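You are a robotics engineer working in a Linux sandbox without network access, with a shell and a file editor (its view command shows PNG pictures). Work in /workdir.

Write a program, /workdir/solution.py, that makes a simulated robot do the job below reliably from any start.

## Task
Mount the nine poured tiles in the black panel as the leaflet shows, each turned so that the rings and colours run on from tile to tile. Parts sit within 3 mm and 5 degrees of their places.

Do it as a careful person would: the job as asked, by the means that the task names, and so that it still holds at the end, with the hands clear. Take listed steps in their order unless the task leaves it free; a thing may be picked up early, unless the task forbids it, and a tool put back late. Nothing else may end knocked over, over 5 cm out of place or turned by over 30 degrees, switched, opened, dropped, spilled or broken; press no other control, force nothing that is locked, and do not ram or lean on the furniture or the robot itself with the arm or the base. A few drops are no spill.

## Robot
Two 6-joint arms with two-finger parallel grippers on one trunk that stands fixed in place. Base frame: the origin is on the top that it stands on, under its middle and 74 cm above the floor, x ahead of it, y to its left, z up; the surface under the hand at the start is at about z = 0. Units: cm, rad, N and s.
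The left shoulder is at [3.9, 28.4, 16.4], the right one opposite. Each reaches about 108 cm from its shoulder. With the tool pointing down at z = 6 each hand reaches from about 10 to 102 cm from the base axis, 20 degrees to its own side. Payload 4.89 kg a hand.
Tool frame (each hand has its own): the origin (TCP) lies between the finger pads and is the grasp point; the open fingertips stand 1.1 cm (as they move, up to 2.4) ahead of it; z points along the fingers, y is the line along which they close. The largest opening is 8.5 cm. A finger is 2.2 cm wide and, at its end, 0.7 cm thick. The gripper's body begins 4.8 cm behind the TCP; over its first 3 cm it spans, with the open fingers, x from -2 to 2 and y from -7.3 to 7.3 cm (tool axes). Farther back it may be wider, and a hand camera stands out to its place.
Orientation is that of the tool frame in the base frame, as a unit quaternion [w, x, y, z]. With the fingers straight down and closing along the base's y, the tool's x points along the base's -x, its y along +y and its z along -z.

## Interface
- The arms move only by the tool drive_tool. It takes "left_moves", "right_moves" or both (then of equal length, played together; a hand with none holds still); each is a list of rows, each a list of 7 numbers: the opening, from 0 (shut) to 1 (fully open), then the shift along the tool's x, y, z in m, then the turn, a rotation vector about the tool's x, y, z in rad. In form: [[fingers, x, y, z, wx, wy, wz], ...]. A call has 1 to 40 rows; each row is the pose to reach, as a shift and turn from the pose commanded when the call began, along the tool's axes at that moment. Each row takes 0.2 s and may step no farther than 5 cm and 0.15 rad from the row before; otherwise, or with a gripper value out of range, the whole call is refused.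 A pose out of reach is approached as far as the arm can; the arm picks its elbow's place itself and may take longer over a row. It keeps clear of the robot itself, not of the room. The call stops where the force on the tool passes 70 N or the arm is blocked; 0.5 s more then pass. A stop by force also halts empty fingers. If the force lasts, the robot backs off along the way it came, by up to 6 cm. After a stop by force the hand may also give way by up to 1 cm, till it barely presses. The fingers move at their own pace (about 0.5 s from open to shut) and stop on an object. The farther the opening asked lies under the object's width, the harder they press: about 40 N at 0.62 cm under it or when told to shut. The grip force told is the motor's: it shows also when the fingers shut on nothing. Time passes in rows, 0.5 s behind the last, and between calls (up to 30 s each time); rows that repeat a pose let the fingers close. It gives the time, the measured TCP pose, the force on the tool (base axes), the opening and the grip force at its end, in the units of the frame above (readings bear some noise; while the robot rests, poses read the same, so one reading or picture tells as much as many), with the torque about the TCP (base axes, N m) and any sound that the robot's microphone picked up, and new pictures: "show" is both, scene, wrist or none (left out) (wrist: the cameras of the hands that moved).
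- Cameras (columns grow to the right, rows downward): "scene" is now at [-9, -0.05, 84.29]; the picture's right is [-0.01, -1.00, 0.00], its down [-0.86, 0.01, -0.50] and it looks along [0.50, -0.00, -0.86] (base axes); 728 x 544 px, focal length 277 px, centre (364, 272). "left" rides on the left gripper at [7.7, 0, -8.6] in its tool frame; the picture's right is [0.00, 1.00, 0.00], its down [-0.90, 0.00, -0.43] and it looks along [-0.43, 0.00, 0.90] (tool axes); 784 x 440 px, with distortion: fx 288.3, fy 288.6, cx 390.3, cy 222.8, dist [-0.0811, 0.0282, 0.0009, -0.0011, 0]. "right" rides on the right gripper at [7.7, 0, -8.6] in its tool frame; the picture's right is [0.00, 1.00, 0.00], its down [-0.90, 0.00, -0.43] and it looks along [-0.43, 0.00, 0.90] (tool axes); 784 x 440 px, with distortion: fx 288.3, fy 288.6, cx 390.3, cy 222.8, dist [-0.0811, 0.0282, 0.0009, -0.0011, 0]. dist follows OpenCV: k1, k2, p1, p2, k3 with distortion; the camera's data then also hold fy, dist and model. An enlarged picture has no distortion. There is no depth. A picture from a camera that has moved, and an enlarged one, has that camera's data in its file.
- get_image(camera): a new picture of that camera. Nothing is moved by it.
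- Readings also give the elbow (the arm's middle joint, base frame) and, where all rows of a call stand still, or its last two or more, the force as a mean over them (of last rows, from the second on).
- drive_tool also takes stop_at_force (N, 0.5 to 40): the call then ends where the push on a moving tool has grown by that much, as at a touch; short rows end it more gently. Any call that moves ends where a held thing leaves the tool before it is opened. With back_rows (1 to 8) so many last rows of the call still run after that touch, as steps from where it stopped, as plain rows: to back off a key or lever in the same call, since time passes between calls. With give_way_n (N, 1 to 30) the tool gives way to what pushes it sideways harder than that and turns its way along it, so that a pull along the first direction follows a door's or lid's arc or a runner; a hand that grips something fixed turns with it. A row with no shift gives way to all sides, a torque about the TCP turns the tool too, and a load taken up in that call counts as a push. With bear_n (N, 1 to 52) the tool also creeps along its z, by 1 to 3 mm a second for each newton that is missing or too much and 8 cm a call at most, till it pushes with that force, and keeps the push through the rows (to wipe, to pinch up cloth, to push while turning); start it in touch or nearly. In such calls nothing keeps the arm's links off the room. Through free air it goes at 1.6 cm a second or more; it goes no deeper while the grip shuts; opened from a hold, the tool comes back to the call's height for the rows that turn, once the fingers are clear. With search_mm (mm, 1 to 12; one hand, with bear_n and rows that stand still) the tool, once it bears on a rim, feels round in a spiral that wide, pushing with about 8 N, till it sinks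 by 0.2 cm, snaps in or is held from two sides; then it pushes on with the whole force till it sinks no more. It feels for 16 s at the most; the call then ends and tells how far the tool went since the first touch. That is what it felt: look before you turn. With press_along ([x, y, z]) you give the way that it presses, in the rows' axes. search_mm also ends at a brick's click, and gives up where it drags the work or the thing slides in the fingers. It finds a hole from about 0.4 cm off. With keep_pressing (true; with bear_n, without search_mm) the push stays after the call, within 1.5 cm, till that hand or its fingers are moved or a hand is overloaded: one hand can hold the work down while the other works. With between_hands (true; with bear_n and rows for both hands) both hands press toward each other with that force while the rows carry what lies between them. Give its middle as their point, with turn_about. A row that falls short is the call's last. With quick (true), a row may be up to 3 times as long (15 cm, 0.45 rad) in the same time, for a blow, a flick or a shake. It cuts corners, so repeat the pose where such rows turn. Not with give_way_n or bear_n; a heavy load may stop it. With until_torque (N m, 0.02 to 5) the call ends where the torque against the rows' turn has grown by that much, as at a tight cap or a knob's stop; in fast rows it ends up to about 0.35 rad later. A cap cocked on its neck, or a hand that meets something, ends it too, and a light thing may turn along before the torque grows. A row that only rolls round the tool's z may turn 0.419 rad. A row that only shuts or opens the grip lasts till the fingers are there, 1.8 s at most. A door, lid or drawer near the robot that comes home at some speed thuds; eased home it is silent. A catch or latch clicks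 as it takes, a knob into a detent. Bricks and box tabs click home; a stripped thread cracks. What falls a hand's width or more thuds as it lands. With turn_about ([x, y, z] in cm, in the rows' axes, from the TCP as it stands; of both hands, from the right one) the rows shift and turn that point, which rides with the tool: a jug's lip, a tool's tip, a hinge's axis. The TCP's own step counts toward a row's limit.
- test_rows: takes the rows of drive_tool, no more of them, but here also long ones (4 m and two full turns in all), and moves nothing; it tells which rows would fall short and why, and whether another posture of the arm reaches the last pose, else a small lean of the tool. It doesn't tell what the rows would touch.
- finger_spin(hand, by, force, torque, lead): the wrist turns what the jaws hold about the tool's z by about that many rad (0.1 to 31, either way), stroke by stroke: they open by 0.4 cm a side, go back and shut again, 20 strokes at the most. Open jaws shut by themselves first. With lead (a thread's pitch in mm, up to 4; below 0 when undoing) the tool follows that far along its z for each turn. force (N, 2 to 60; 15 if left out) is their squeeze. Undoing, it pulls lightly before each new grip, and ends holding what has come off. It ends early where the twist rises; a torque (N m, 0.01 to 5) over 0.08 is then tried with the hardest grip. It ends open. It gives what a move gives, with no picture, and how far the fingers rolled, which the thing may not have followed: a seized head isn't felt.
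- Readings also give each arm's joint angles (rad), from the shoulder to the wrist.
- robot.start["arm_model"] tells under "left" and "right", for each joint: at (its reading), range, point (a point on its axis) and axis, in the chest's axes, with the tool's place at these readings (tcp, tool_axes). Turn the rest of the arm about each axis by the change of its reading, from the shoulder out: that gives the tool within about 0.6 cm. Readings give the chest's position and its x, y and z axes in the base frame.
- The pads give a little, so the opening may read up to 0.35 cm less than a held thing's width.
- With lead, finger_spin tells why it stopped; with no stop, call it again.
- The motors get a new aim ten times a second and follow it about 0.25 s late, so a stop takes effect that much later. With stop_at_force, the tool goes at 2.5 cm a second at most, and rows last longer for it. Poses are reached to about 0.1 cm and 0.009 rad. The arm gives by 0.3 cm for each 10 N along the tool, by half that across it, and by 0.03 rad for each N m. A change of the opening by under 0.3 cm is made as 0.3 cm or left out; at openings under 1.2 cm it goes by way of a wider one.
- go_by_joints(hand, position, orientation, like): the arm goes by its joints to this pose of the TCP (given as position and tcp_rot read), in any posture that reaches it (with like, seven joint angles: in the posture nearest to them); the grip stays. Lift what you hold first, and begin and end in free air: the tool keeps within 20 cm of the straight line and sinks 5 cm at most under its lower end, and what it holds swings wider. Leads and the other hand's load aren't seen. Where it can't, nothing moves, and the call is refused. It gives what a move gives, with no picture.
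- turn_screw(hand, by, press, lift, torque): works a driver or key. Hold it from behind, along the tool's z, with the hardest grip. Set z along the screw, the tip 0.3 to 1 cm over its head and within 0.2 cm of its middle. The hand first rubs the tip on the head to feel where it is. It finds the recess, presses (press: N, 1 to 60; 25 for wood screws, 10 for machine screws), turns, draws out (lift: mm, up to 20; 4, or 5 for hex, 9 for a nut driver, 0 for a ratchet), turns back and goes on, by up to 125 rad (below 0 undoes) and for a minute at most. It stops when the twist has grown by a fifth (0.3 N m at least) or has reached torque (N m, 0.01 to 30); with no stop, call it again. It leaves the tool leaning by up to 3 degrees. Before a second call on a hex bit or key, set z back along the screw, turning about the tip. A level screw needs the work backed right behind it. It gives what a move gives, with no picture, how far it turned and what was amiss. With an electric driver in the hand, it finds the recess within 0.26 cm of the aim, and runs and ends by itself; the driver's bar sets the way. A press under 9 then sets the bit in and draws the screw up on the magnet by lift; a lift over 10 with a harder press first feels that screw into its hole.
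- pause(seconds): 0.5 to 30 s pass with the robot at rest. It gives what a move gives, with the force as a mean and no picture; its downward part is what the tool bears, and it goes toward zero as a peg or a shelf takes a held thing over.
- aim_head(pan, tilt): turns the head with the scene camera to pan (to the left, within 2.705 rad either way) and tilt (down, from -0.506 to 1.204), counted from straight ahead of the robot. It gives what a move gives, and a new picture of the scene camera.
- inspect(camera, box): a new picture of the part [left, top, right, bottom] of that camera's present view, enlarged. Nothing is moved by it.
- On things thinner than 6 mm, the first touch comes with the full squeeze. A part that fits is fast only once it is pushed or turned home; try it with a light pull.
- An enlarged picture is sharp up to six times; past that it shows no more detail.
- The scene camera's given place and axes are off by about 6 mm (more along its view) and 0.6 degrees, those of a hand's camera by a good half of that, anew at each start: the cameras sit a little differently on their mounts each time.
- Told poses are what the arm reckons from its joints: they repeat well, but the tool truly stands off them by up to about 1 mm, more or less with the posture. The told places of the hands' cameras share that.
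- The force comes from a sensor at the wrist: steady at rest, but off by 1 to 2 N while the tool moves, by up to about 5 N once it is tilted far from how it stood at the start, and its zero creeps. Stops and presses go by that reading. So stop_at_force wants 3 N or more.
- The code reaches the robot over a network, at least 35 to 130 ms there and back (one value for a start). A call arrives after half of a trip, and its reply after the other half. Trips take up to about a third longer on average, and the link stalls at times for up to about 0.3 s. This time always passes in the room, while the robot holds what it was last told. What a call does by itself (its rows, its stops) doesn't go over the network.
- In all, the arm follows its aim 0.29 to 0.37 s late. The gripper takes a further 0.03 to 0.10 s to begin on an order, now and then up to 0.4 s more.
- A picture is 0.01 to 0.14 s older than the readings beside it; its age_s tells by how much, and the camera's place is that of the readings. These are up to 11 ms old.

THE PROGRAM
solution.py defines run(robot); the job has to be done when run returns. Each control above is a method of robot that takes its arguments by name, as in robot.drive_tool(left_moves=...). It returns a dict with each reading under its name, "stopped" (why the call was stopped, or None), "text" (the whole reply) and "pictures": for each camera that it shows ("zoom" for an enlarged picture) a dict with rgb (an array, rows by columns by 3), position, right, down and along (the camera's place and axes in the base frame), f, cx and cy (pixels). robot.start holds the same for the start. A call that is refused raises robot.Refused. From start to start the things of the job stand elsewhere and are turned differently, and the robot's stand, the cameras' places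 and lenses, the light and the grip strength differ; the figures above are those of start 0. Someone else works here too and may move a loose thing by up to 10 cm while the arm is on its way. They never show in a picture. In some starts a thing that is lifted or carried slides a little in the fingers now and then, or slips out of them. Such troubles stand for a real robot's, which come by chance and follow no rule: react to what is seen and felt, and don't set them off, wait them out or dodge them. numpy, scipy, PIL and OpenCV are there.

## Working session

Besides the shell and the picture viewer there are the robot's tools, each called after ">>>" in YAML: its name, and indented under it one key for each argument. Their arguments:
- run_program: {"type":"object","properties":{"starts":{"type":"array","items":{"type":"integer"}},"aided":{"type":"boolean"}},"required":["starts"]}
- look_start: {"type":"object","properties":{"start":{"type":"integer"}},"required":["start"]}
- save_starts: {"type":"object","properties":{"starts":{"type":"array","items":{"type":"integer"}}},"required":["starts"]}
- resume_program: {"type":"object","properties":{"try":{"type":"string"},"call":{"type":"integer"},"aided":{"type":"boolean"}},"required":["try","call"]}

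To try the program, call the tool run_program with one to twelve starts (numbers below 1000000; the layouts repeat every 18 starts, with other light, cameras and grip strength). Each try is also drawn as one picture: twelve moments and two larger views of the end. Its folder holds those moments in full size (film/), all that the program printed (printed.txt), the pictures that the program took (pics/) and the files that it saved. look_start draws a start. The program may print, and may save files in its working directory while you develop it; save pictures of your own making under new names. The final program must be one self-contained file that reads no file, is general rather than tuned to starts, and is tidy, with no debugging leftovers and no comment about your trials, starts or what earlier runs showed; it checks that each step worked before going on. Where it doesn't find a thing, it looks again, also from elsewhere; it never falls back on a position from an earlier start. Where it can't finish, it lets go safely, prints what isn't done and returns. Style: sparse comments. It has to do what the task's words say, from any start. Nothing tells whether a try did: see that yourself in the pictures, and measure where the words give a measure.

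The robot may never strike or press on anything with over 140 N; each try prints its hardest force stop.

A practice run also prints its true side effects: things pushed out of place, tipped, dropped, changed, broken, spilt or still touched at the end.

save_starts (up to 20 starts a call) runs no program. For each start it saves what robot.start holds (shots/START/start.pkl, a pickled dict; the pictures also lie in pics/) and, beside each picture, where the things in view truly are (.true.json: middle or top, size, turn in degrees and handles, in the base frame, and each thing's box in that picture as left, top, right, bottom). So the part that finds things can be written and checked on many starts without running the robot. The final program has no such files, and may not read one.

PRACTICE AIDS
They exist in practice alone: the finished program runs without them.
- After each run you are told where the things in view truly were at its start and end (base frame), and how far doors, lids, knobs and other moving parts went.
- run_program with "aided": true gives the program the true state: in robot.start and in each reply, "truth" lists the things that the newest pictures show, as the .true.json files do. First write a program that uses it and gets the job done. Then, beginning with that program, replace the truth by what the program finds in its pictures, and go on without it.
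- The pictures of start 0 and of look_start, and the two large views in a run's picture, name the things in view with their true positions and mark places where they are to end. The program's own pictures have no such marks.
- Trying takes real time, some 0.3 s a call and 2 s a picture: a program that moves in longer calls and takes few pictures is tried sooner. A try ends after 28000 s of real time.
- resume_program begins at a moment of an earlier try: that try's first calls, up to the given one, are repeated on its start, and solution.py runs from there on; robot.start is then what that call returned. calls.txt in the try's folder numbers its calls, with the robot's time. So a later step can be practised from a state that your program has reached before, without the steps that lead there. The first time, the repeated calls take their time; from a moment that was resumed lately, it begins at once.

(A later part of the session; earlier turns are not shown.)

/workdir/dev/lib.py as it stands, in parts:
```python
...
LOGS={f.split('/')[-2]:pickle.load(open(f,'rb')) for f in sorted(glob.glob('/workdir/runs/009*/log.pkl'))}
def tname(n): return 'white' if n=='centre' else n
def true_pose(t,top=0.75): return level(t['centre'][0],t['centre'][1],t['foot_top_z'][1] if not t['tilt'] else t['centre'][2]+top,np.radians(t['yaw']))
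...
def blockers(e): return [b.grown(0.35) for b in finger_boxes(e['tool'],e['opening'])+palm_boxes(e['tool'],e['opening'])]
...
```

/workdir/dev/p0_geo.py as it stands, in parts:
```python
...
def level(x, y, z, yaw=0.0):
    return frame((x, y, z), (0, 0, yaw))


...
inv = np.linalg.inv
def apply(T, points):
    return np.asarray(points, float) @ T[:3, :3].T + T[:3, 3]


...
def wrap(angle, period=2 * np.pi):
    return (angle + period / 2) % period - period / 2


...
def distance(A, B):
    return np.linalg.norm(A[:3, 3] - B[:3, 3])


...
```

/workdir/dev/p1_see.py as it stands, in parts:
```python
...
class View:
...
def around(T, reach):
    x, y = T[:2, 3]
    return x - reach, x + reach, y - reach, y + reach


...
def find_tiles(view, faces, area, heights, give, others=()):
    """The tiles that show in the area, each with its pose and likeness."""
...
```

```bash
cd /workdir; cat dev/p1_see.py
```

```text
# ---------------------------------------------------------------- pictures

class View:
    def __init__(self, picture, mount_error=np.eye(4), blockers=()):
        self.image = picture["rgb"].astype(np.float32)
        self.f, self.middle = picture["f"], np.array([picture["cx"], picture["cy"]])
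        self.size = np.array(self.image.shape[1::-1])
        axes = np.column_stack([picture[key] for key in ("right", "down", "along")])
        self.told = frame(picture["position"], Rotation.from_matrix(axes).as_rotvec())
        pose = self.told @ mount_error
        self.eye, self.into, self.blockers = pose[:3, 3], inv(pose), list(blockers)
        self.blurred = {}

    def project(self, points):
        local = apply(self.into, points)
        return self.middle + self.f * local[..., :2] / np.maximum(local[..., 2:], 1.0)

    def scale(self, point):
        """Pixels per cm."""
        return self.f / max(1.0, apply(self.into, point)[2])

    def sees(self, points, others=()):
        pixels = self.project(points)
        seen = ((pixels > 3) & (pixels < self.size - 3)).all(axis=-1)
        for box in (*self.blockers, *others):
            seen &= ~box.hides(self.eye, points)
        return seen

    def sample(self, pixels, blur=0.0):
        blur = round(blur * 2) / 2
        if blur not in self.blurred:
            self.blurred[blur] = cv2.GaussianBlur(self.image, (0, 0), blur) if blur else self.image
        table = (pixels - 0.5).astype(np.float32).reshape(len(pixels), -1, 2)
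        colours = cv2.remap(self.blurred[blur], table, None, cv2.INTER_LINEAR, borderMode=cv2.BORDER_REPLICATE)
        return colours.reshape(*pixels.shape[:-1], 3)

    def colours(self, points, spacing):
        """Colours at a grid of points, smoothed to suit its spacing."""
        return self.sample(self.project(points), 0.45 * spacing * self.scale(points.mean(axis=(0, 1))))

    def box_round(self, points):
        pixels = np.clip(self.project(points), 0, self.size)
        return [int(v) for v in (*pixels.min(axis=0), *pixels.max(axis=0))]


def grid(xs, ys, z=0.0):
    x, y = np.meshgrid(xs, ys)
    return np.stack([x, y, np.full_like(x, z)], axis=-1)


def ground(area, z, spacing):
    left, right, near, far = area
    return grid(np.arange(left, right, spacing), np.arange(near, far, spacing), z)


def around(T, reach):
    x, y = T[:2, 3]
    return x - reach, x + reach, y - reach, y + reach


# ---------------------------------------------------------------- fitting by edges

def side_edges(side, z, bright, quarters=range(4), offset=(0, 0, 0)):
    """Pieces of a square's sides as rows of start, end and the way to the brighter side (zero if unknown)."""
    cuts = np.linspace(-0.46 * side, 0.46 * side, int(min(side * 1.6, 14)) + 1)
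    pieces = np.array([[(side / 2, a, z), (side / 2, b, z), bright] for a, b in zip(cuts, cuts[1:])])
    out = np.concatenate([np.empty((0, 3, 3))] + [apply(level(0, 0, 0, k * np.pi / 2), pieces) for k in quarters])
    out[:, :2] += offset
    return out


def facing(eye, side, depth, least, sign=1):
    """Which walls of a square show wider than the least width, and which are turned away."""
    widths = sign * (np.array([eye[0], eye[1], -eye[0], -eye[1]]) - side / 2) * depth / np.linalg.norm(eye)
    return np.flatnonzero(widths > least), np.flatnonzero(widths < 0)


def panel_edges(eye, pixel):
    shown, hidden = facing(eye, PANEL, PANEL_HEIGHT, 2 * pixel)
    edges = [side_edges(PANEL, 0, (1, 0, 0), hidden), side_edges(PANEL, 0, (-1, 0, 0), shown),
             side_edges(PANEL, -PANEL_HEIGHT, (1, 0, 0), shown)]
    for x, y in itertools.product((-PITCH, 0, PITCH), repeat=2):
        shown, _ = facing(eye - (x, y, 0), POCKET, POCKET_DEPTH - CHAMFER, 1.5 * pixel, -1)
        edges += [side_edges(POCKET, -CHAMFER, (1, 0, 0), shown, (x, y, 0))[1::2],
                  side_edges(POCKET, -POCKET_DEPTH, (-1, 0, 0), shown, (x, y, 0))[1::2]]
    return np.concatenate(edges)


def tile_edges(eye, pixel):
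    shown, hidden = facing(eye, TILE, PAINT, 3 * pixel)
    thin = [k for k in range(4) if k not in shown and k not in hidden]
    unknown = (0, 0, 0)
    return np.concatenate([side_edges(TILE, 0, unknown), side_edges(TILE, -PAINT, unknown, shown),
                           side_edges(TILE, -TILE_HEIGHT, unknown, [*shown, *thin])])


def plan_edges(eye, pixel):
    return side_edges(PLAN_SIDE, 0, (1, 0, 0))


def find_edges(view, T, edges, reach):
    """For each piece: where the picture shows it, the normal there, and whether it shows at all."""
    start, end = (view.project(apply(T, edges[:, i])) for i in (0, 1))
    normal = (end - start)[:, ::-1] * (1, -1)
    normal /= np.linalg.norm(normal, axis=1, keepdims=True) + 1e-9
    sign = np.sign(((view.project(apply(T, edges[:, 0] + edges[:, 2])) - start) * normal).sum(axis=1))
    offsets = np.arange(-2 * np.ceil(reach) - 6, 2 * np.ceil(reach) + 7) / 2
    along = start[:, None] + (end - start)[:, None] * np.linspace(0, 1, 9)[:, None]
    profile = view.sample(along[:, :, None] + normal[:, None, None] * offsets[:, None]).mean(axis=1)
    slope = gaussian_filter1d(profile, 1.5, axis=1, order=1)
    strength = np.where(sign[:, None] == 0, np.linalg.norm(slope, axis=2), sign[:, None] * slope.mean(axis=2))
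    inner, before, after = strength[:, 5:-5], strength[:, 4:-6], strength[:, 6:-4]
    peaks = np.where((inner >= before) & (inner > after), inner, 0) * np.exp(-0.5 * (offsets[5:-5] / reach) ** 2)
    rows, best = np.arange(len(edges)), peaks.argmax(axis=1)
    a, b, c = before[rows, best], inner[rows, best], after[rows, best]
    offset = offsets[5 + best] + np.clip(0.25 * (a - c) / (a - 2 * b + c - 1e-9), -0.5, 0.5)
    shows = peaks[rows, best] > 0.15 + 0.012 * profile.mean(axis=(1, 2))
    return (start + end) / 2 + normal * offset[:, None], normal, shows


def fit_edges(view, model, guess, give, reaches, others=()):
    """The pose at which a model's edges lie on the picture's, and the share of them that agree.

    give tells how far each shift and turn may well be from the guess."""
    step, agree = np.zeros(6), 0.0
    for reach in reaches:
        T = nudged(guess, step)
        scale = view.scale(T[:3, 3])
        edges = model(apply(inv(T), view.eye), 1 / scale)
        edges = edges[view.sees(apply(T, edges[:, :2]), others).all(axis=1)]
        if len(edges) < 12:
            return T, 0.0
        reach = max(1.5, reach * scale)
        spot, normal, shows = find_edges(view, T, edges, reach)
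        middles, tolerance = edges[:, :2].mean(axis=1), max(0.5, 0.25 * reach)

        def misses(trial):
            return ((view.project(apply(nudged(guess, trial), middles)) - spot) * normal).sum(axis=1)

        step = least_squares(lambda trial: np.concatenate([misses(trial)[shows] / tolerance, trial / give]),
                             step, loss="cauchy", x_scale=give, max_nfev=25).x
        agree = np.mean(shows & (np.abs(misses(step)) < max(1.0, 0.04 * scale)))
    return nudged(guess, step), agree


# ---------------------------------------------------------------- leaflet

def plan_frame(foot):
    return sheet_frame(foot) @ level(*PLAN_MIDDLE, 0)


def printed_quads(view):
    """Corners of the dark, colourful quadrangles that stand on white paper."""
    paper = view.image.min(axis=2)
    white = cv2.dilate(cv2.blur(paper, (5, 5)), np.ones((view.size[1] // 5,) * 2))
    colourful = np.ptp(view.image, axis=2) > 0.45 * view.image.max(axis=2)
    ink = cv2.morphologyEx((paper < 0.45 * white).astype(np.uint8), cv2.MORPH_OPEN, np.ones((3, 3)))
    outlines, tree = cv2.findContours(ink, cv2.RETR_CCOMP, cv2.CHAIN_APPROX_NONE)
    for outline in outlines:
        if cv2.contourArea(outline) < 600:
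            continue
        solid = cv2.drawContours(np.zeros_like(ink), [outline], -1, 1, -1)
        width = int(np.sqrt(solid.sum()) / 6) | 1
        solid = cv2.morphologyEx(solid, cv2.MORPH_OPEN, np.ones((width, width)))
        if not solid.any() or not 0.2 < colourful[solid > 0].mean() < 0.7:
            continue
        pixels = np.argwhere(solid)[:, ::-1] + 0.5
        yield np.array([pixels[(pixels @ way).argmax()] for way in ((-1, -1), (1, -1), (1, 1), (-1, 1))])


def find_leaflet(view):
    """The middle of the leaflet's front foot, from the quadrangle that best fits its view from above."""
    fits = []
    for corners in printed_quads(view):
        def misses(v):
            plan = plan_frame(level(v[0], v[1], 0, v[2]))
            return (view.project(apply(plan, square(PLAN_SIDE))) - corners).ravel() / view.scale(plan[:3, 3])
        fit = least_squares(misses, (50.0, 0.0, -np.pi / 2))
        fits.append((np.abs(fit.fun).max(), level(fit.x[0], fit.x[1], 0, fit.x[2])))
    miss, foot = min(fits, key=lambda fit: fit[0], default=(np.inf, None))
    return foot if miss < 0.6 else None


def face_grid(count):
    steps = (np.arange(count) + 0.5 - count / 2) * FACE / count
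    return grid(steps, steps)


def read_faces(view, foot):
    """Each tile's face as the leaflet prints it, upright in the tile's own frame."""
    plan, agree = fit_edges(view, plan_edges, plan_frame(foot), (1, 1, 1, 0.1, 0.1, 0.1), (0.5, 0.3, 0.1, 0.04))
    if agree < 0.8:
        return None
    cells = {name: (column - 1, 1 - row, 0) for name, (row, column) in CELLS.items()}
    return {name: view.colours(apply(plan, (face_grid(36) + PITCH * np.array(cell)) * PLAN_SCALE), 0.05)
            for name, cell in cells.items()}


# ---------------------------------------------------------------- panel

def search_panel(view, area, yaw, others=()):
    """The place in the area that best shows a dark frame with ribs on a lighter ground."""
    spacing, half = 0.33, PANEL / 2
    left, right, near, far = area
    points = ground((left - 17, right + 17, near - 17, far + 17), PANEL_TOP, spacing)
    seen = view.sees(points, others).astype(np.float32)
    light = np.log(view.colours(points, spacing).max(axis=2) + 10)
    steps = np.arange(-51, 52) * spacing
    best = (0.0, None)
    for angle in yaw + np.radians(np.arange(-45, 45, 3)):
        local = np.abs(apply(level(0, 0, 0, -angle), grid(steps, steps))[..., :2])
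        extent = local.max(axis=2)
        rim, outside = ((extent > a) & (extent < b) for a, b in ((half - 1.2, half), (half + 0.1, half + 1.3)))
        counts, sums = ([cv2.matchTemplate(layer, mask.astype(np.float32), cv2.TM_CCORR) for mask in (rim, outside)]
                        for layer in (seen, seen * light))
        shown = np.minimum(counts[0] / rim.sum(), counts[1] / outside.sum())
        score = (sums[1] / (counts[1] + 1) - sums[0] / (counts[0] + 1)) * np.clip(shown / 0.6, 0, 1)
        row, column = np.unravel_index(score.argmax(), score.shape)
        if score.max() > best[0]:
            best = (score.max(), level(*points[row + 51, column + 51], angle))
    return best[1] if best[0] > 0.25 else None


# ---------------------------------------------------------------- tiles

def pattern(colours):
    """The colours' ups and downs, freed of shading and brought to unit length."""
    detail = colours - cv2.GaussianBlur(colours, (0, 0), len(colours) / 4)
    detail -= detail.mean(axis=(0, 1))
    return detail.ravel() / np.sqrt((detail ** 2).sum() + 4 * detail.size)


def hue_likeness(a, b):
    a, b = (colours - colours.mean(axis=2, keepdims=True) for colours in (a, b))
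    return (a * b).sum() / np.sqrt((a ** 2).sum() * (b ** 2).sum() + 1e-6)


def fit_face(view, face, guess, give):
    """The pose at which a tile's face best lies on the picture, and how alike they are there."""
    step = np.zeros(6)
    for count in (12, 24):
        points, printed = face_grid(count), cv2.resize(face, (count, count), interpolation=cv2.INTER_AREA)
        wanted = pattern(printed)
        blur = 0.45 * FACE / count * view.scale(guess[:3, 3])

        def shown(trial):
            return view.sample(view.project(apply(nudged(guess, trial), points)), blur)

        def misses(trial):
            return np.concatenate([pattern(shown(trial)) - wanted, 0.04 * trial / give])

        probes = np.diag((0.06, 0.06, 0.15, 0.03, 0.03, 0.02))
        step = least_squares(misses, step, x_scale=give, max_nfev=12, xtol=1e-3, ftol=1e-3, jac=lambda trial:
                             np.column_stack([(misses(trial + p) - misses(trial - p)) / (2 * p.sum())
                                              for p in probes])).x
    colours = shown(step)
    return nudged(guess, step), pattern(colours) @ wanted * max(0.0, hue_likeness(colours, printed))


def search_faces(view, faces, area, z, others=()):
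    """For each face, the few level poses at height z where the picture is most like it."""
    spacing, radius = 0.28, 8
    points = ground(area, z, spacing)
    colours = view.colours(points, spacing)
    disc = (np.hypot(*np.mgrid[-radius:radius + 1, -radius:radius + 1]) <= radius + 0.2).astype(np.float32)
    inner = (slice(radius, -radius),) * 2

    def local_mean(layer):
        return cv2.filter2D(layer, -1, disc / disc.sum())[inner]

    seen = local_mean(view.sees(points, others).astype(np.float32)) > 0.9
    spread = np.sqrt(np.maximum(local_mean(colours ** 2) - local_mean(colours) ** 2, 0).sum(axis=2) + 60)
    tint = colours - colours.mean(axis=2, keepdims=True)
    vividness = np.sqrt(local_mean(tint ** 2).sum(axis=2) + 60)
    steps = np.arange(-radius, radius + 1) * spacing
    angles = np.radians(np.arange(0, 360, 10))
    found = {}
    for name, face in faces.items():
        smooth = cv2.GaussianBlur(face, (0, 0), 0.45 * spacing * len(face) / FACE)
        best, best_angle = np.zeros(seen.shape), np.zeros(seen.shape)
        for angle in angles:
            table = apply(level(0, 0, 0, -angle), grid(steps, steps))[..., :2] * len(face) / FACE + len(face) / 2 - 0.5
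            turned = cv2.remap(smooth, table.astype(np.float32), None, cv2.INTER_LINEAR, None, cv2.BORDER_REPLICATE)
            score = seen.astype(np.float32)
            for layer, norm, base in ((colours, spread, turned[disc > 0].mean(axis=0)),
                                      (tint, vividness, turned.mean(axis=2, keepdims=True))):
                kernel = (turned - base) * disc[..., None]
                kernel /= np.linalg.norm(kernel) * np.sqrt(disc.sum())
                score *= np.maximum(cv2.matchTemplate(layer, kernel, cv2.TM_CCORR), 0) / norm
            best_angle[score > best] = angle
            best = np.maximum(best, score)
        peaks = np.argwhere((best == cv2.dilate(best, np.ones((5, 5)))) & (best > max(0.3, 0.75 * best.max())))
        peaks = sorted(peaks, key=lambda at: -best[tuple(at)])[:4]
        found[name] = [level(*points[inner][tuple(at)], best_angle[tuple(at)]) for at in peaks]
    return found


def find_tiles(view, faces, area, heights, give, others=()):
    """The tiles that show in the area, each with its pose and likeness."""
    found = {}
    for z in heights:
        missing = {name: face for name, face in faces.items() if name not in found or found[name][1] < SURE}
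        for name, guesses in search_faces(view, missing, area, z, others).items():
            fits = [fit_face(view, faces[name], guess, give) for guess in guesses] + [found.get(name, (None, ALIKE))]
            T, likeness = max(fits, key=lambda fit: fit[1])
            if T is not None:
                found[name] = T, likeness
    return found


def solve_mount(sightings):
    """The error of a hand camera's mount that makes all sightings of the panel agree, and the worst miss."""
    corners = square(PANEL * 0.6)
    first = sightings[0][1]

    def mount(v):
        return frame(v[:3], v[3:6])

    def misses(v):
        panel = apply(level(v[6], v[7], PANEL_TOP, v[8]), corners)
        return np.concatenate([(apply(told @ mount(v) @ inv(told) @ T, corners) - panel).ravel()
                               for told, T in sightings])

    firmness = 0.04 / np.array((0.4, 0.4, 0.4, 0.006, 0.006, 0.006))
    fit = least_squares(lambda v: np.concatenate([misses(v), v[:6] * firmness]),
                        (0, 0, 0, 0, 0, 0, *first[:2, 3], yaw_of(first)))
    return mount(fit.x), level(fit.x[6], fit.x[7], PANEL_TOP, fit.x[8]), np.abs(misses(fit.x)).max()
```

```bash
cd /workdir; cat dev/p2_arm.py; cat dev/lib.py; ls runs
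```

```text
# ---------------------------------------------------------------- arms

class Trouble(Exception):
    """A step did not work out."""


class Arm:
    ROLL_LIMIT = 2.98
    PARK_HEADING, PARK_RADIUS, PARK_Z = np.radians(150), 48.0, 37.0

    def __init__(self, robot, name):
        self.robot, self.name, self.reading = robot, name, robot.start
        self.side = 1 if name == "left" else -1
        model = robot.start["arm_model"][name]
        self.base = np.array(model["point"][0][:2])
        self.offset = abs(np.dot(np.subtract(model["tcp"][:2], self.base), model["axis"][1][:2]))
        self.opening = FULL_OPENING
        self.mount_error = None
        self.parked = False

    @property
    def pose(self):
        w, x, y, z = self.reading[self.name + "_tcp_rot"]
        return frame(self.reading[self.name + "_position"], Rotation.from_quat((x, y, z, w)).as_rotvec())

    @property
    def width(self):
        return self.reading[self.name + "_grip_width"]

    def radius(self, point):
        return np.linalg.norm(point[:2] - self.base)

    def heading(self, point):
        dx, dy = point[:2] - self.base
        return np.arctan2(dy, dx) + self.side * np.arcsin(min(1.0, self.offset / self.radius(point)))

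    def roll(self, T):
        """The last joint's angle, for a tool that points down."""
        return wrap(yaw_of(T) - self.heading(T[:3, 3]) - np.pi)

    def rolled(self, point, roll):
        return level(*point, self.heading(point) + np.pi + roll) @ DOWN

    def may_reach(self, T):
        return 24 < self.radius(T[:3, 3]) < 90 and abs(self.roll(T)) < self.ROLL_LIMIT

    def sweep(self, start, goal):
        """A straight line that turns the wrist the way round that its joint allows."""
        a, b = self.roll(start), self.roll(goal)
        shares = np.linspace(0, 1, int(max(abs(b - a) / 0.5, distance(start, goal) / 10)) + 2)[1:]
        return [self.rolled(start[:3, 3] + s * (goal[:3, 3] - start[:3, 3]), a + s * (b - a)) for s in shares]

    def rows(self, poses):
        start = self.pose
        grip = float(self.opening / FULL_OPENING)
        return [[grip, *(apply(inv(start), T[:3, 3]) / 100).tolist(), *turn_between(start, T).tolist()]
                for T in poses]

    def can_follow(self, poses):
        try:
            reply = self.robot.test_rows(**{self.name + "_moves": self.rows(poses)})
        except self.robot.Refused:
            return False
        return "fall short" not in reply["text"]

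    def move(self, poses, step=4.0, **options):
        """Returns why the move was stopped, if it was."""
        poses = interpolate(self.pose, poses, step, 0.135)
        for part in np.array_split(poses, (len(poses) + 37) // 38):
            rows = self.rows(part)
            self.reading = self.robot.drive_tool(**{self.name + "_moves": rows + rows[-1:]}, **options)
            if self.reading["stopped"]:
                break
        return self.reading["stopped"]

    def go(self, poses, step=4.0):
        stopped = self.move(poses, step)
        if stopped or distance(self.pose, poses[-1]) > 1.0:
            raise Trouble(f"the {self.name} arm did not arrive: {stopped}")

    def set_fingers(self, opening):
        self.opening = opening
        self.move([self.pose] * 2)

    def swung(self, heading):
        return level(*self.base, self.PARK_Z, heading) @ level(
            self.PARK_RADIUS, -self.side * self.offset, 0, np.pi) @ DOWN

    def arc(self):
        return [self.swung(h) for h in np.linspace(0, self.side * self.PARK_HEADING, 31)]

    def park(self):
        """Swings the arm back, which bares the table round its foot."""
        if not self.parked:
            above = raised(self.pose, self.PARK_Z - self.pose[2, 3])
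            self.go([above] + self.sweep(above, self.swung(0)) + self.arc()[1:], step=4.6)
            self.parked = True

    def unpark(self, goal):
        above = self.rolled(np.array([*goal[:2], self.PARK_Z]), 0)
        self.parked = False
        self.go(self.arc()[::-1] + self.sweep(self.swung(0), above) + [self.rolled(goal, 0)], step=4.6)


import pickle, glob, time
exec(open('/workdir/dev/p0_geo.py').read()+open('/workdir/dev/p1_see.py').read(), globals())
np.set_printoptions(precision=2, suppress=True, linewidth=170)
LOGS={f.split('/')[-2]:pickle.load(open(f,'rb')) for f in sorted(glob.glob('/workdir/runs/009*/log.pkl'))}
def tname(n): return 'white' if n=='centre' else n
def true_pose(t,top=0.75): return level(t['centre'][0],t['centre'][1],t['foot_top_z'][1] if not t['tilt'] else t['centre'][2]+top,np.radians(t['yaw']))
def err(T,U,period=360): return '%5.2f %5.2f %5.2f yaw %6.1f tilt %4.1f'%(*(T[:3,3]-U[:3,3]),wrap(np.degrees(yaw_of(T)-yaw_of(U)),period),np.degrees(tilt_of(T)))
def blockers(e): return [b.grown(0.35) for b in finger_boxes(e['tool'],e['opening'])+palm_boxes(e['tool'],e['opening'])]
def draw(v,T,model,others=(),gamma=1):
    im=(255*(v.image/255)**gamma).astype(np.uint8); im=cv2.resize(im,None,fx=2,fy=2,interpolation=cv2.INTER_CUBIC)
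    ed=model(apply(inv(T),v.eye),1/v.scale(T[:3,3])); ed=ed[v.sees(apply(T,ed[:,:2]),others).all(1)]
    sp,n,sh=find_edges(v,T,ed,2); mid=v.project(apply(T,ed[:,:2].mean(1))); r=((mid-sp)*n).sum(1)
    for m,s,q in zip(mid,sh,r): cv2.circle(im,tuple(((m*2-.5)*8).astype(int).tolist()),12,(0,255,0) if s and abs(q)<1 else (255,0,0),-1,cv2.LINE_AA,3)
    return im
002_start0
003_start4
004_start0
005_start0
006_start8
007_start12
008_start26
008_start30
008_start33
009_start19
009_start22
009_start26
009_start30
009_start33
010_start8
```

View /workdir/start0/pics/000_scene.png

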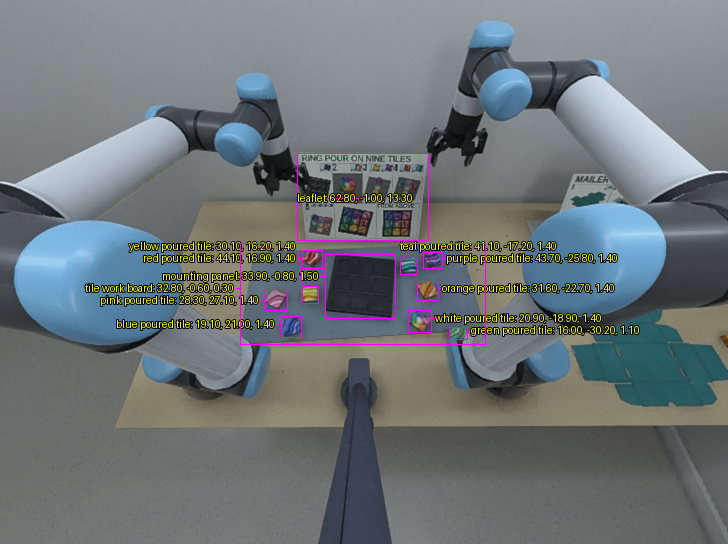

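```bash
cd /workdir; cat dev/ex5.py; echo ------; cat dev/ex6.py; echo -----; cat dev/t8.py; cat shots/0/pics/000_scene.true.json | head -c 2500
```

```text
import pickle
def run(robot):
    log = []
    arms = {h: Arm(robot, h) for h in ('left', 'right')}
    truth = {t['name'].split()[0]: t for t in robot.start['truth']}
    def shot(cam, box, tag, arm=None):
        r = robot.inspect(camera=cam, box=[int(v) for v in box])
        for t in r['truth']: truth[t['name'].split()[0]] = t
        log.append(dict(tag=tag, cam=cam, pic=r['pictures']['zoom'], truth=dict(truth), tool=arm and arm.pose, opening=arm and arm.width))
    for a in arms.values(): a.park()
    r = robot.aim_head(pan=0, tilt=1.0); p = r['pictures']['scene']
    def box_of(X):
        d = np.array(X, float) - p['position']; z = d @ p['along']
        uv = np.stack([p['cx'] + p['f'] * (d @ p['right']) / z, p['cy'] + p['f'] * (d @ p['down']) / z], -1)
        return [*np.maximum(uv.min(0), 0), *np.minimum(uv.max(0), (728, 544))]
    shot('scene', box_of([(x, y, 0) for x in (-3, 62) for y in (-52, 52)]), 'survey')
    lx, ly, _ = truth['leaflet']['centre']
    shot('scene', box_of([(lx - 7.2, ly - 13 + y, 5 + z) for y in (-7, 7) for z in (-7, 7)]), 'plan')
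    shot('scene', box_of([(lx - 9.65 + z * .5, ly + y, z) for y in (-24, 24) for z in (-2, 29)]), 'sheet')
    c = np.array(truth['mounting']['centre'])
    a = arms['right']
    a.unpark(np.array([c[0], c[1], 17]))
    for roll, side in ((-2.2, 5), (-0.75, -5), (0.75, 5), (2.2, -5)):
        T = a.rolled(np.array([c[0], c[1], 17]), roll) @ level(-2.6, side, 0)
        a.go(a.sweep(a.pose, T)); shot(a.name, [60, 0, 724, 375], 'calib', a)
    a.opening = 6.0
    for n in ('white', 'yellow', 'purple', 'red', 'teal', 'orange', 'green', 'pink', 'blue'):
        t = truth[n]; res = ''
        best = None
        for k in range(4):
            T = level(*t['centre'][:2], TRAVEL_Z, np.radians(t['yaw'] + 90 * k)) @ DOWN
            ok = a.may_reach(T) and a.can_follow(a.sweep(a.pose, T) + [raised(T, -5)])
            res += '#' if ok else '.'
            if ok and (best is None or T[0, 0] < best[0, 0]): best = T
        print(n, t['centre'], res)
        if best is not None and (t['centre'][0] < 40 or best[0, 0] < -0.5):
            hub = a.rolled(np.array([c[0] - 3, c[1], TRAVEL_Z]), a.roll(a.pose)); hub2 = a.rolled(hub[:3, 3], a.roll(best))
            way = a.sweep(a.pose, hub) + a.sweep(hub, hub2) + a.sweep(hub2, best)
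            if a.can_follow(way):
                a.go(way); shot(a.name, [150, 40, 630, 400], n, a)
            else: print('  no way')
    pickle.dump(log, open('log.pkl', 'wb'))
------
def run(robot):
    arms = {h: Arm(robot, h) for h in ('left', 'right')}
    L, a = arms['left'], arms['right']
    L.park(); a.go(a.sweep(a.pose, a.rolled(np.array([44, -25, 37.]), 0)))
    a.go([a.rolled(np.array([30, 10, 8.]), 0)])
    for hd in (150, 160, 168):
        L.go([L.swung(np.radians(hd))]); print('park', hd, L.reading['left_joint angles'], L.reading['left_position'])
        for x, y, yaw in ((20.6, 40.4, 18), (20.2, 37.8, -134), (20.6, 39.6, -54), (12.7, 27.2, -6), (16, 30.2, 4), (23.1, 37.9, -168), (15, 27.3, 143), (17.9, 30.3, 2)):
            out = []
            for k in range(4):
                res = ''
                for lean in (0, 0.2, -0.2):
                    T = level(x, y, TRAVEL_Z, np.radians(yaw + 90 * k)) @ DOWN
                    G = raised(T, -4.7) @ frame(turn=(0, lean, 0))
                    t = robot.test_rows(right_moves=a.rows(a.sweep(a.pose, T)[:-1] + [raised(G, 4.7), G]))['text']
                    res += '#' if 'every row' in t else 'o' if 'other arm' in t else 'b' if 'body' in t else 'j'
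                    if hd == 168 and x == 20.6 and y == 40.4 and k == 0: print(t)
                out.append('%4d:%s' % (np.degrees(wrap(np.radians(yaw + 90 * k))), res))
            print((x, y), *out)
-----
from lib import *
MOUNT=pickle.load(open('mount.pkl','rb')); FACES=pickle.load(open('faces.pkl','rb'))
rows=[]
for k,log in LOGS.items():
    faces=FACES[k if '26' not in k else '009_start22']
    for e in log[7:]:
        if e['truth'][e['tag']]['tilt']: continue
        n='centre' if e['tag']=='white' else e['tag']
        v=View(e['pic'],MOUNT[k],blockers(e)); U=true_pose(e['truth'][e['tag']])
        T,l=fit_face(v,faces[n],U,np.array((.5,.5,.7,.1,.1,.2)))
        Q,a=fit_edges(v,tile_edges,T,np.array((.1,.1,.3,.04,.04,.02)),(.15,.08,.05))
        eye=apply(inv(Q),v.eye)
        ed=tile_edges(eye,1/v.scale(Q[:3,3])); sp,nn,sh=find_edges(v,Q,ed,2); rows.append((v,level(*Q[:2,3],U[2,3],yaw_of(Q)),ed[sh],sp[sh],nn[sh],eye))
def res(x):
    out=[]
    for i,(v,T,ed,sp,n,eye) in enumerate(rows):
        m=ed[:,:2].mean(1).copy(); z=m[:,2].copy(); ax=np.abs(m[:,:2])>2.45
        vis=((np.sign(m[:,:2])*ax)@eye[:2])>2.5
        top=z>-.1
        m[top&~vis,2]=-x[0]; m[top&vis,2]=-x[1]; m[(z<-.1)&(z>-1),2]=-x[2]; m[z<-1,2]=-x[3]
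        out.append(((v.project(apply(nudged(T,np.r_[x[4+3*i:6+3*i],0,0,0,x[6+3*i]]),m))-sp)*n).sum(1))
    return np.concatenate(out)
r=least_squares(res,np.r_[0,0,.6,1.5,np.zeros(3*len(rows))],loss='cauchy',f_scale=.3,max_nfev=25)
print(r.x[:4].round(3).tolist(),np.median(np.abs(r.fun)))
log=pickle.load(open('../runs/005_start0/log.pkl','rb'))
a=log[3]['pic']['rgb'][25:125,250:520]; b=log[3]['pic']['rgb'][190:260,250:520]
cv2.imwrite('/tmp/m.png',cv2.resize(np.vstack([a,b]),None,fx=4,fy=4,interpolation=cv2.INTER_CUBIC)[...,::-1])
{"time_s": 0.0, "things": [{"name": "mounting panel", "centre": [33.9, -0.8, 1.5], "size": [21.2, 21.2, 1.7], "yaw": 174.0, "tilt": 0, "foot_top_z": [0.6, 2.3], "box": [325, 254, 395, 318]}, {"name": "blue poured tile", "centre": [19.1, 21.0, 1.4], "size": [5.0, 5.0, 1.5], "yaw": -72.0, "tilt": 0, "foot_top_z": [0.6, 2.1], "box": [281, 316, 301, 337]}, {"name": "purple poured tile", "centre": [43.7, -25.8, 1.4], "size": [5.0, 5.0, 1.5], "yaw": 106.0, "tilt": 0, "foot_top_z": [0.6, 2.1], "box": [423, 252, 442, 268]}, {"name": "pink poured tile", "centre": [28.3, 27.1, 1.4], "size": [5.0, 5.0, 1.5], "yaw": -25.0, "tilt": 0, "foot_top_z": [0.6, 2.1], "box": [265, 289, 287, 310]}, {"name": "teal poured tile", "centre": [41.1, -17.2, 1.4], "size": [5.0, 5.0, 1.5], "yaw": -174.0, "tilt": 0, "foot_top_z": [0.6, 2.1], "box": [400, 259, 417, 274]}, {"name": "white poured tile", "centre": [20.9, -18.9, 1.4], "size": [5.0, 5.0, 1.5], "yaw": -127.0, "tilt": 0, "foot_top_z": [0.6, 2.1], "box": [408, 310, 431, 332]}, {"name": "red poured tile", "centre": [44.1, 16.9, 1.4], "size": [5.0, 5.0, 1.5], "yaw": -125.0, "tilt": 0, "foot_top_z": [0.6, 2.1], "box": [302, 250, 322, 268]}, {"name": "green poured tile", "centre": [16.0, -30.2, 1.1], "size": [5.0, 5.0, 1.5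], "yaw": -4.0, "tilt": 8, "foot_top_z": [0.0, 2.2], "box": [449, 327, 467, 339]}, {"name": "yellow poured tile", "centre": [30.1, 16.2, 1.4], "size": [5.0, 5.0, 1.5], "yaw": 97.0, "tilt": 0, "foot_top_z": [0.6, 2.1], "box": [302, 286, 318, 303]}, {"name": "orange poured tile", "centre": [31.6, -22.7, 1.4], "size": [5.0, 5.0, 1.5], "yaw": 109.0, "tilt": 0, "foot_top_z": [0.6, 2.1], "box": [417, 281, 438, 300]}, {"name": "leaflet", "centre": [62.8, -1.0, 13.3], "size": [42.0, 19.3, 26.5], "yaw": -90.0, "tilt": 0, "foot_top_z": [0.0, 26.5], "box": [297, 153, 428, 240]}, {"name": "tile work board", "centre": [32.8, -0.6, 0.3], "size": [76.0, 33.5, 0.6], "yaw": -86.0, "tilt": 0, "foot_top_z": [0.0, 0.6], "box": [240, 243, 485, 344]}]}
```

```bash
cd /workdir/dev; cat > t9.py <<'EOF'
from lib import *
import json
MOUNT=pickle.load(open('mount.pkl','rb')); FACES=pickle.load(open('faces.pkl','rb'))
for s in range(18):
    th={t['name'].split()[0]:t for t in json.load(open(f'../shots/{s}/pics/000_scene.true.json'))['things']}
    if 'tile' in th and 'mounting' in th:
        b=th['tile']; p=th['mounting']
        B=level(*b['centre'],np.radians(b['yaw']))
        print(s,apply(inv(B),p['centre']),b['yaw'],wrap(p['yaw']-b['yaw'],90),p['centre'], b['size'])
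for k,log in LOGS.items():
    faces=FACES[k if '26' not in k else '009_start22']
    for e in log[7:]:
        n='centre' if e['tag']=='white' else e['tag']
        v=View(e['pic'],MOUNT[k],blockers(e)); U=true_pose(e['truth'][e['tag']])
        t=time.time()
        f=find_tiles(v,faces,around(U,10),(2.0,),np.array((.5,.5,.7,.1,.1,.2)))
        print(k,n,'%.1fs'%(time.time()-t),' '.join('%s%s:%.2f'%('' if distance(T,true_pose(e['truth'][tname(m)]))<1 else '!!',m,l) for m,(T,l) in f.items()))
EOF
python3 t9.py
```

```text
0 [0.28 1.08 1.2 ] -86.0 -10.0 [33.9, -0.8, 1.5] [76.0, 33.5, 0.6]
1 [-0.  -3.3  1.2] -90.0 0.0 [27.1, -6.0, 1.5] [76.0, 33.5, 0.6]
2 [-0.  -3.2  1.2] -90.0 0.0 [27.1, 4.0, 1.5] [76.0, 33.5, 0.6]
3 [-0.  -3.2  1.2] -90.0 0.0 [32.1, -1.0, 1.5] [76.0, 33.5, 0.6]
4 [0.55 1.38 1.2 ] -88.0 -11.0 [35.1, -1.8, 1.5] [76.0, 33.5, 0.6]
5 [ 0.  -3.3  1.2] -90.0 0.0 [32.0, 9.0, 1.5] [76.0, 33.5, 0.6]
6 [ 0.09 -3.21  1.2 ] -88.0 0.0 [30.2, -3.4, 1.5] [76.0, 33.5, 0.6]
7 [ 0.01 -3.2   1.2 ] -92.0 0.0 [30.8, 1.6, 1.5] [76.0, 33.5, 0.6]
8 [ 0.  -3.2  1.2] -90.0 0.0 [32.1, 14.0, 1.5] [76.0, 33.5, 0.6]
12 [ 0.02 -3.3   1.2 ] -92.0 0.0 [28.1, 8.7, 1.5] [76.0, 33.5, 0.6]
13 [-0.01 -3.2   1.2 ] -88.0 0.0 [30.5, 9.0, 1.5] [76.0, 33.5, 0.6]
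14 [-0.4 -4.8  1.2] -90.0 -11.0 [30.2, 2.9, 1.5] [76.0, 33.5, 0.6]
16 [ 0.  -3.3  1.2] -90.0 0.0 [32.0, 9.0, 1.5] [76.0, 33.5, 0.6]
17 [-0.  -3.2  1.2] -90.0 0.0 [27.1, 4.0, 1.5] [76.0, 33.5, 0.6]
009_start19 yellow 0.9s yellow:0.96
009_start19 purple 0.8s purple:0.95
009_start19 red 1.0s red:0.98 !!orange:0.52
009_start19 teal 0.7s teal:0.96
009_start19 orange 0.9s !!red:0.50 orange:0.92 green:0.90
009_start19 pink 0.8s !!red:0.55 !!orange:0.59 pink:0.98
009_start19 blue 0.8s blue:0.94
009_start22 centre 0.9s centre:0.95
009_start22 yellow 0.9s yellow:0.94
009_start22 purple 0.9s purple:0.90
009_start22 red 1.0s !!yellow:0.51 red:0.97
009_start22 teal 0.9s teal:0.93 orange:0.83
009_start22 orange 0.9s !!teal:0.71 orange:0.94
009_start22 pink 0.9s !!red:0.50 !!orange:0.59 pink:0.96
009_start22 blue 0.8s blue:0.96
009_start26 centre 0.8s centre:0.97
009_start26 yellow 0.9s yellow:0.93 !!orange:0.55 pink:0.98
009_start26 purple 0.8s purple:0.95
009_start26 red 0.9s red:0.98 !!orange:0.51
009_start26 teal 0.8s teal:0.97
009_start26 orange 0.9s orange:0.95
009_start26 green 0.7s green:0.88
009_start26 pink 0.8s !!orange:0.54 pink:0.95
009_start30 yellow 0.9s yellow:0.95 !!orange:0.55
009_start30 purple 0.8s purple:0.96
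009_start30 red 0.9s red:0.98 !!orange:0.59 pink:0.98
009_start30 teal 0.9s teal:0.97 !!orange:0.55
009_start30 orange 0.9s orange:0.95
009_start30 green 0.7s green:0.97
009_start30 pink 0.8s !!orange:0.55 pink:0.97
009_start30 blue 0.8s blue:0.93
009_start33 centre 0.8s centre:0.97
009_start33 yellow 0.8s yellow:0.95
009_start33 purple 0.8s purple:0.97
009_start33 red 0.9s red:0.98 !!orange:0.52
009_start33 teal 0.9s teal:0.96 !!orange:0.56
009_start33 orange 1.1s orange:0.95
009_start33 green 0.9s green:0.92
009_start33 blue 0.9s blue:0.93
```

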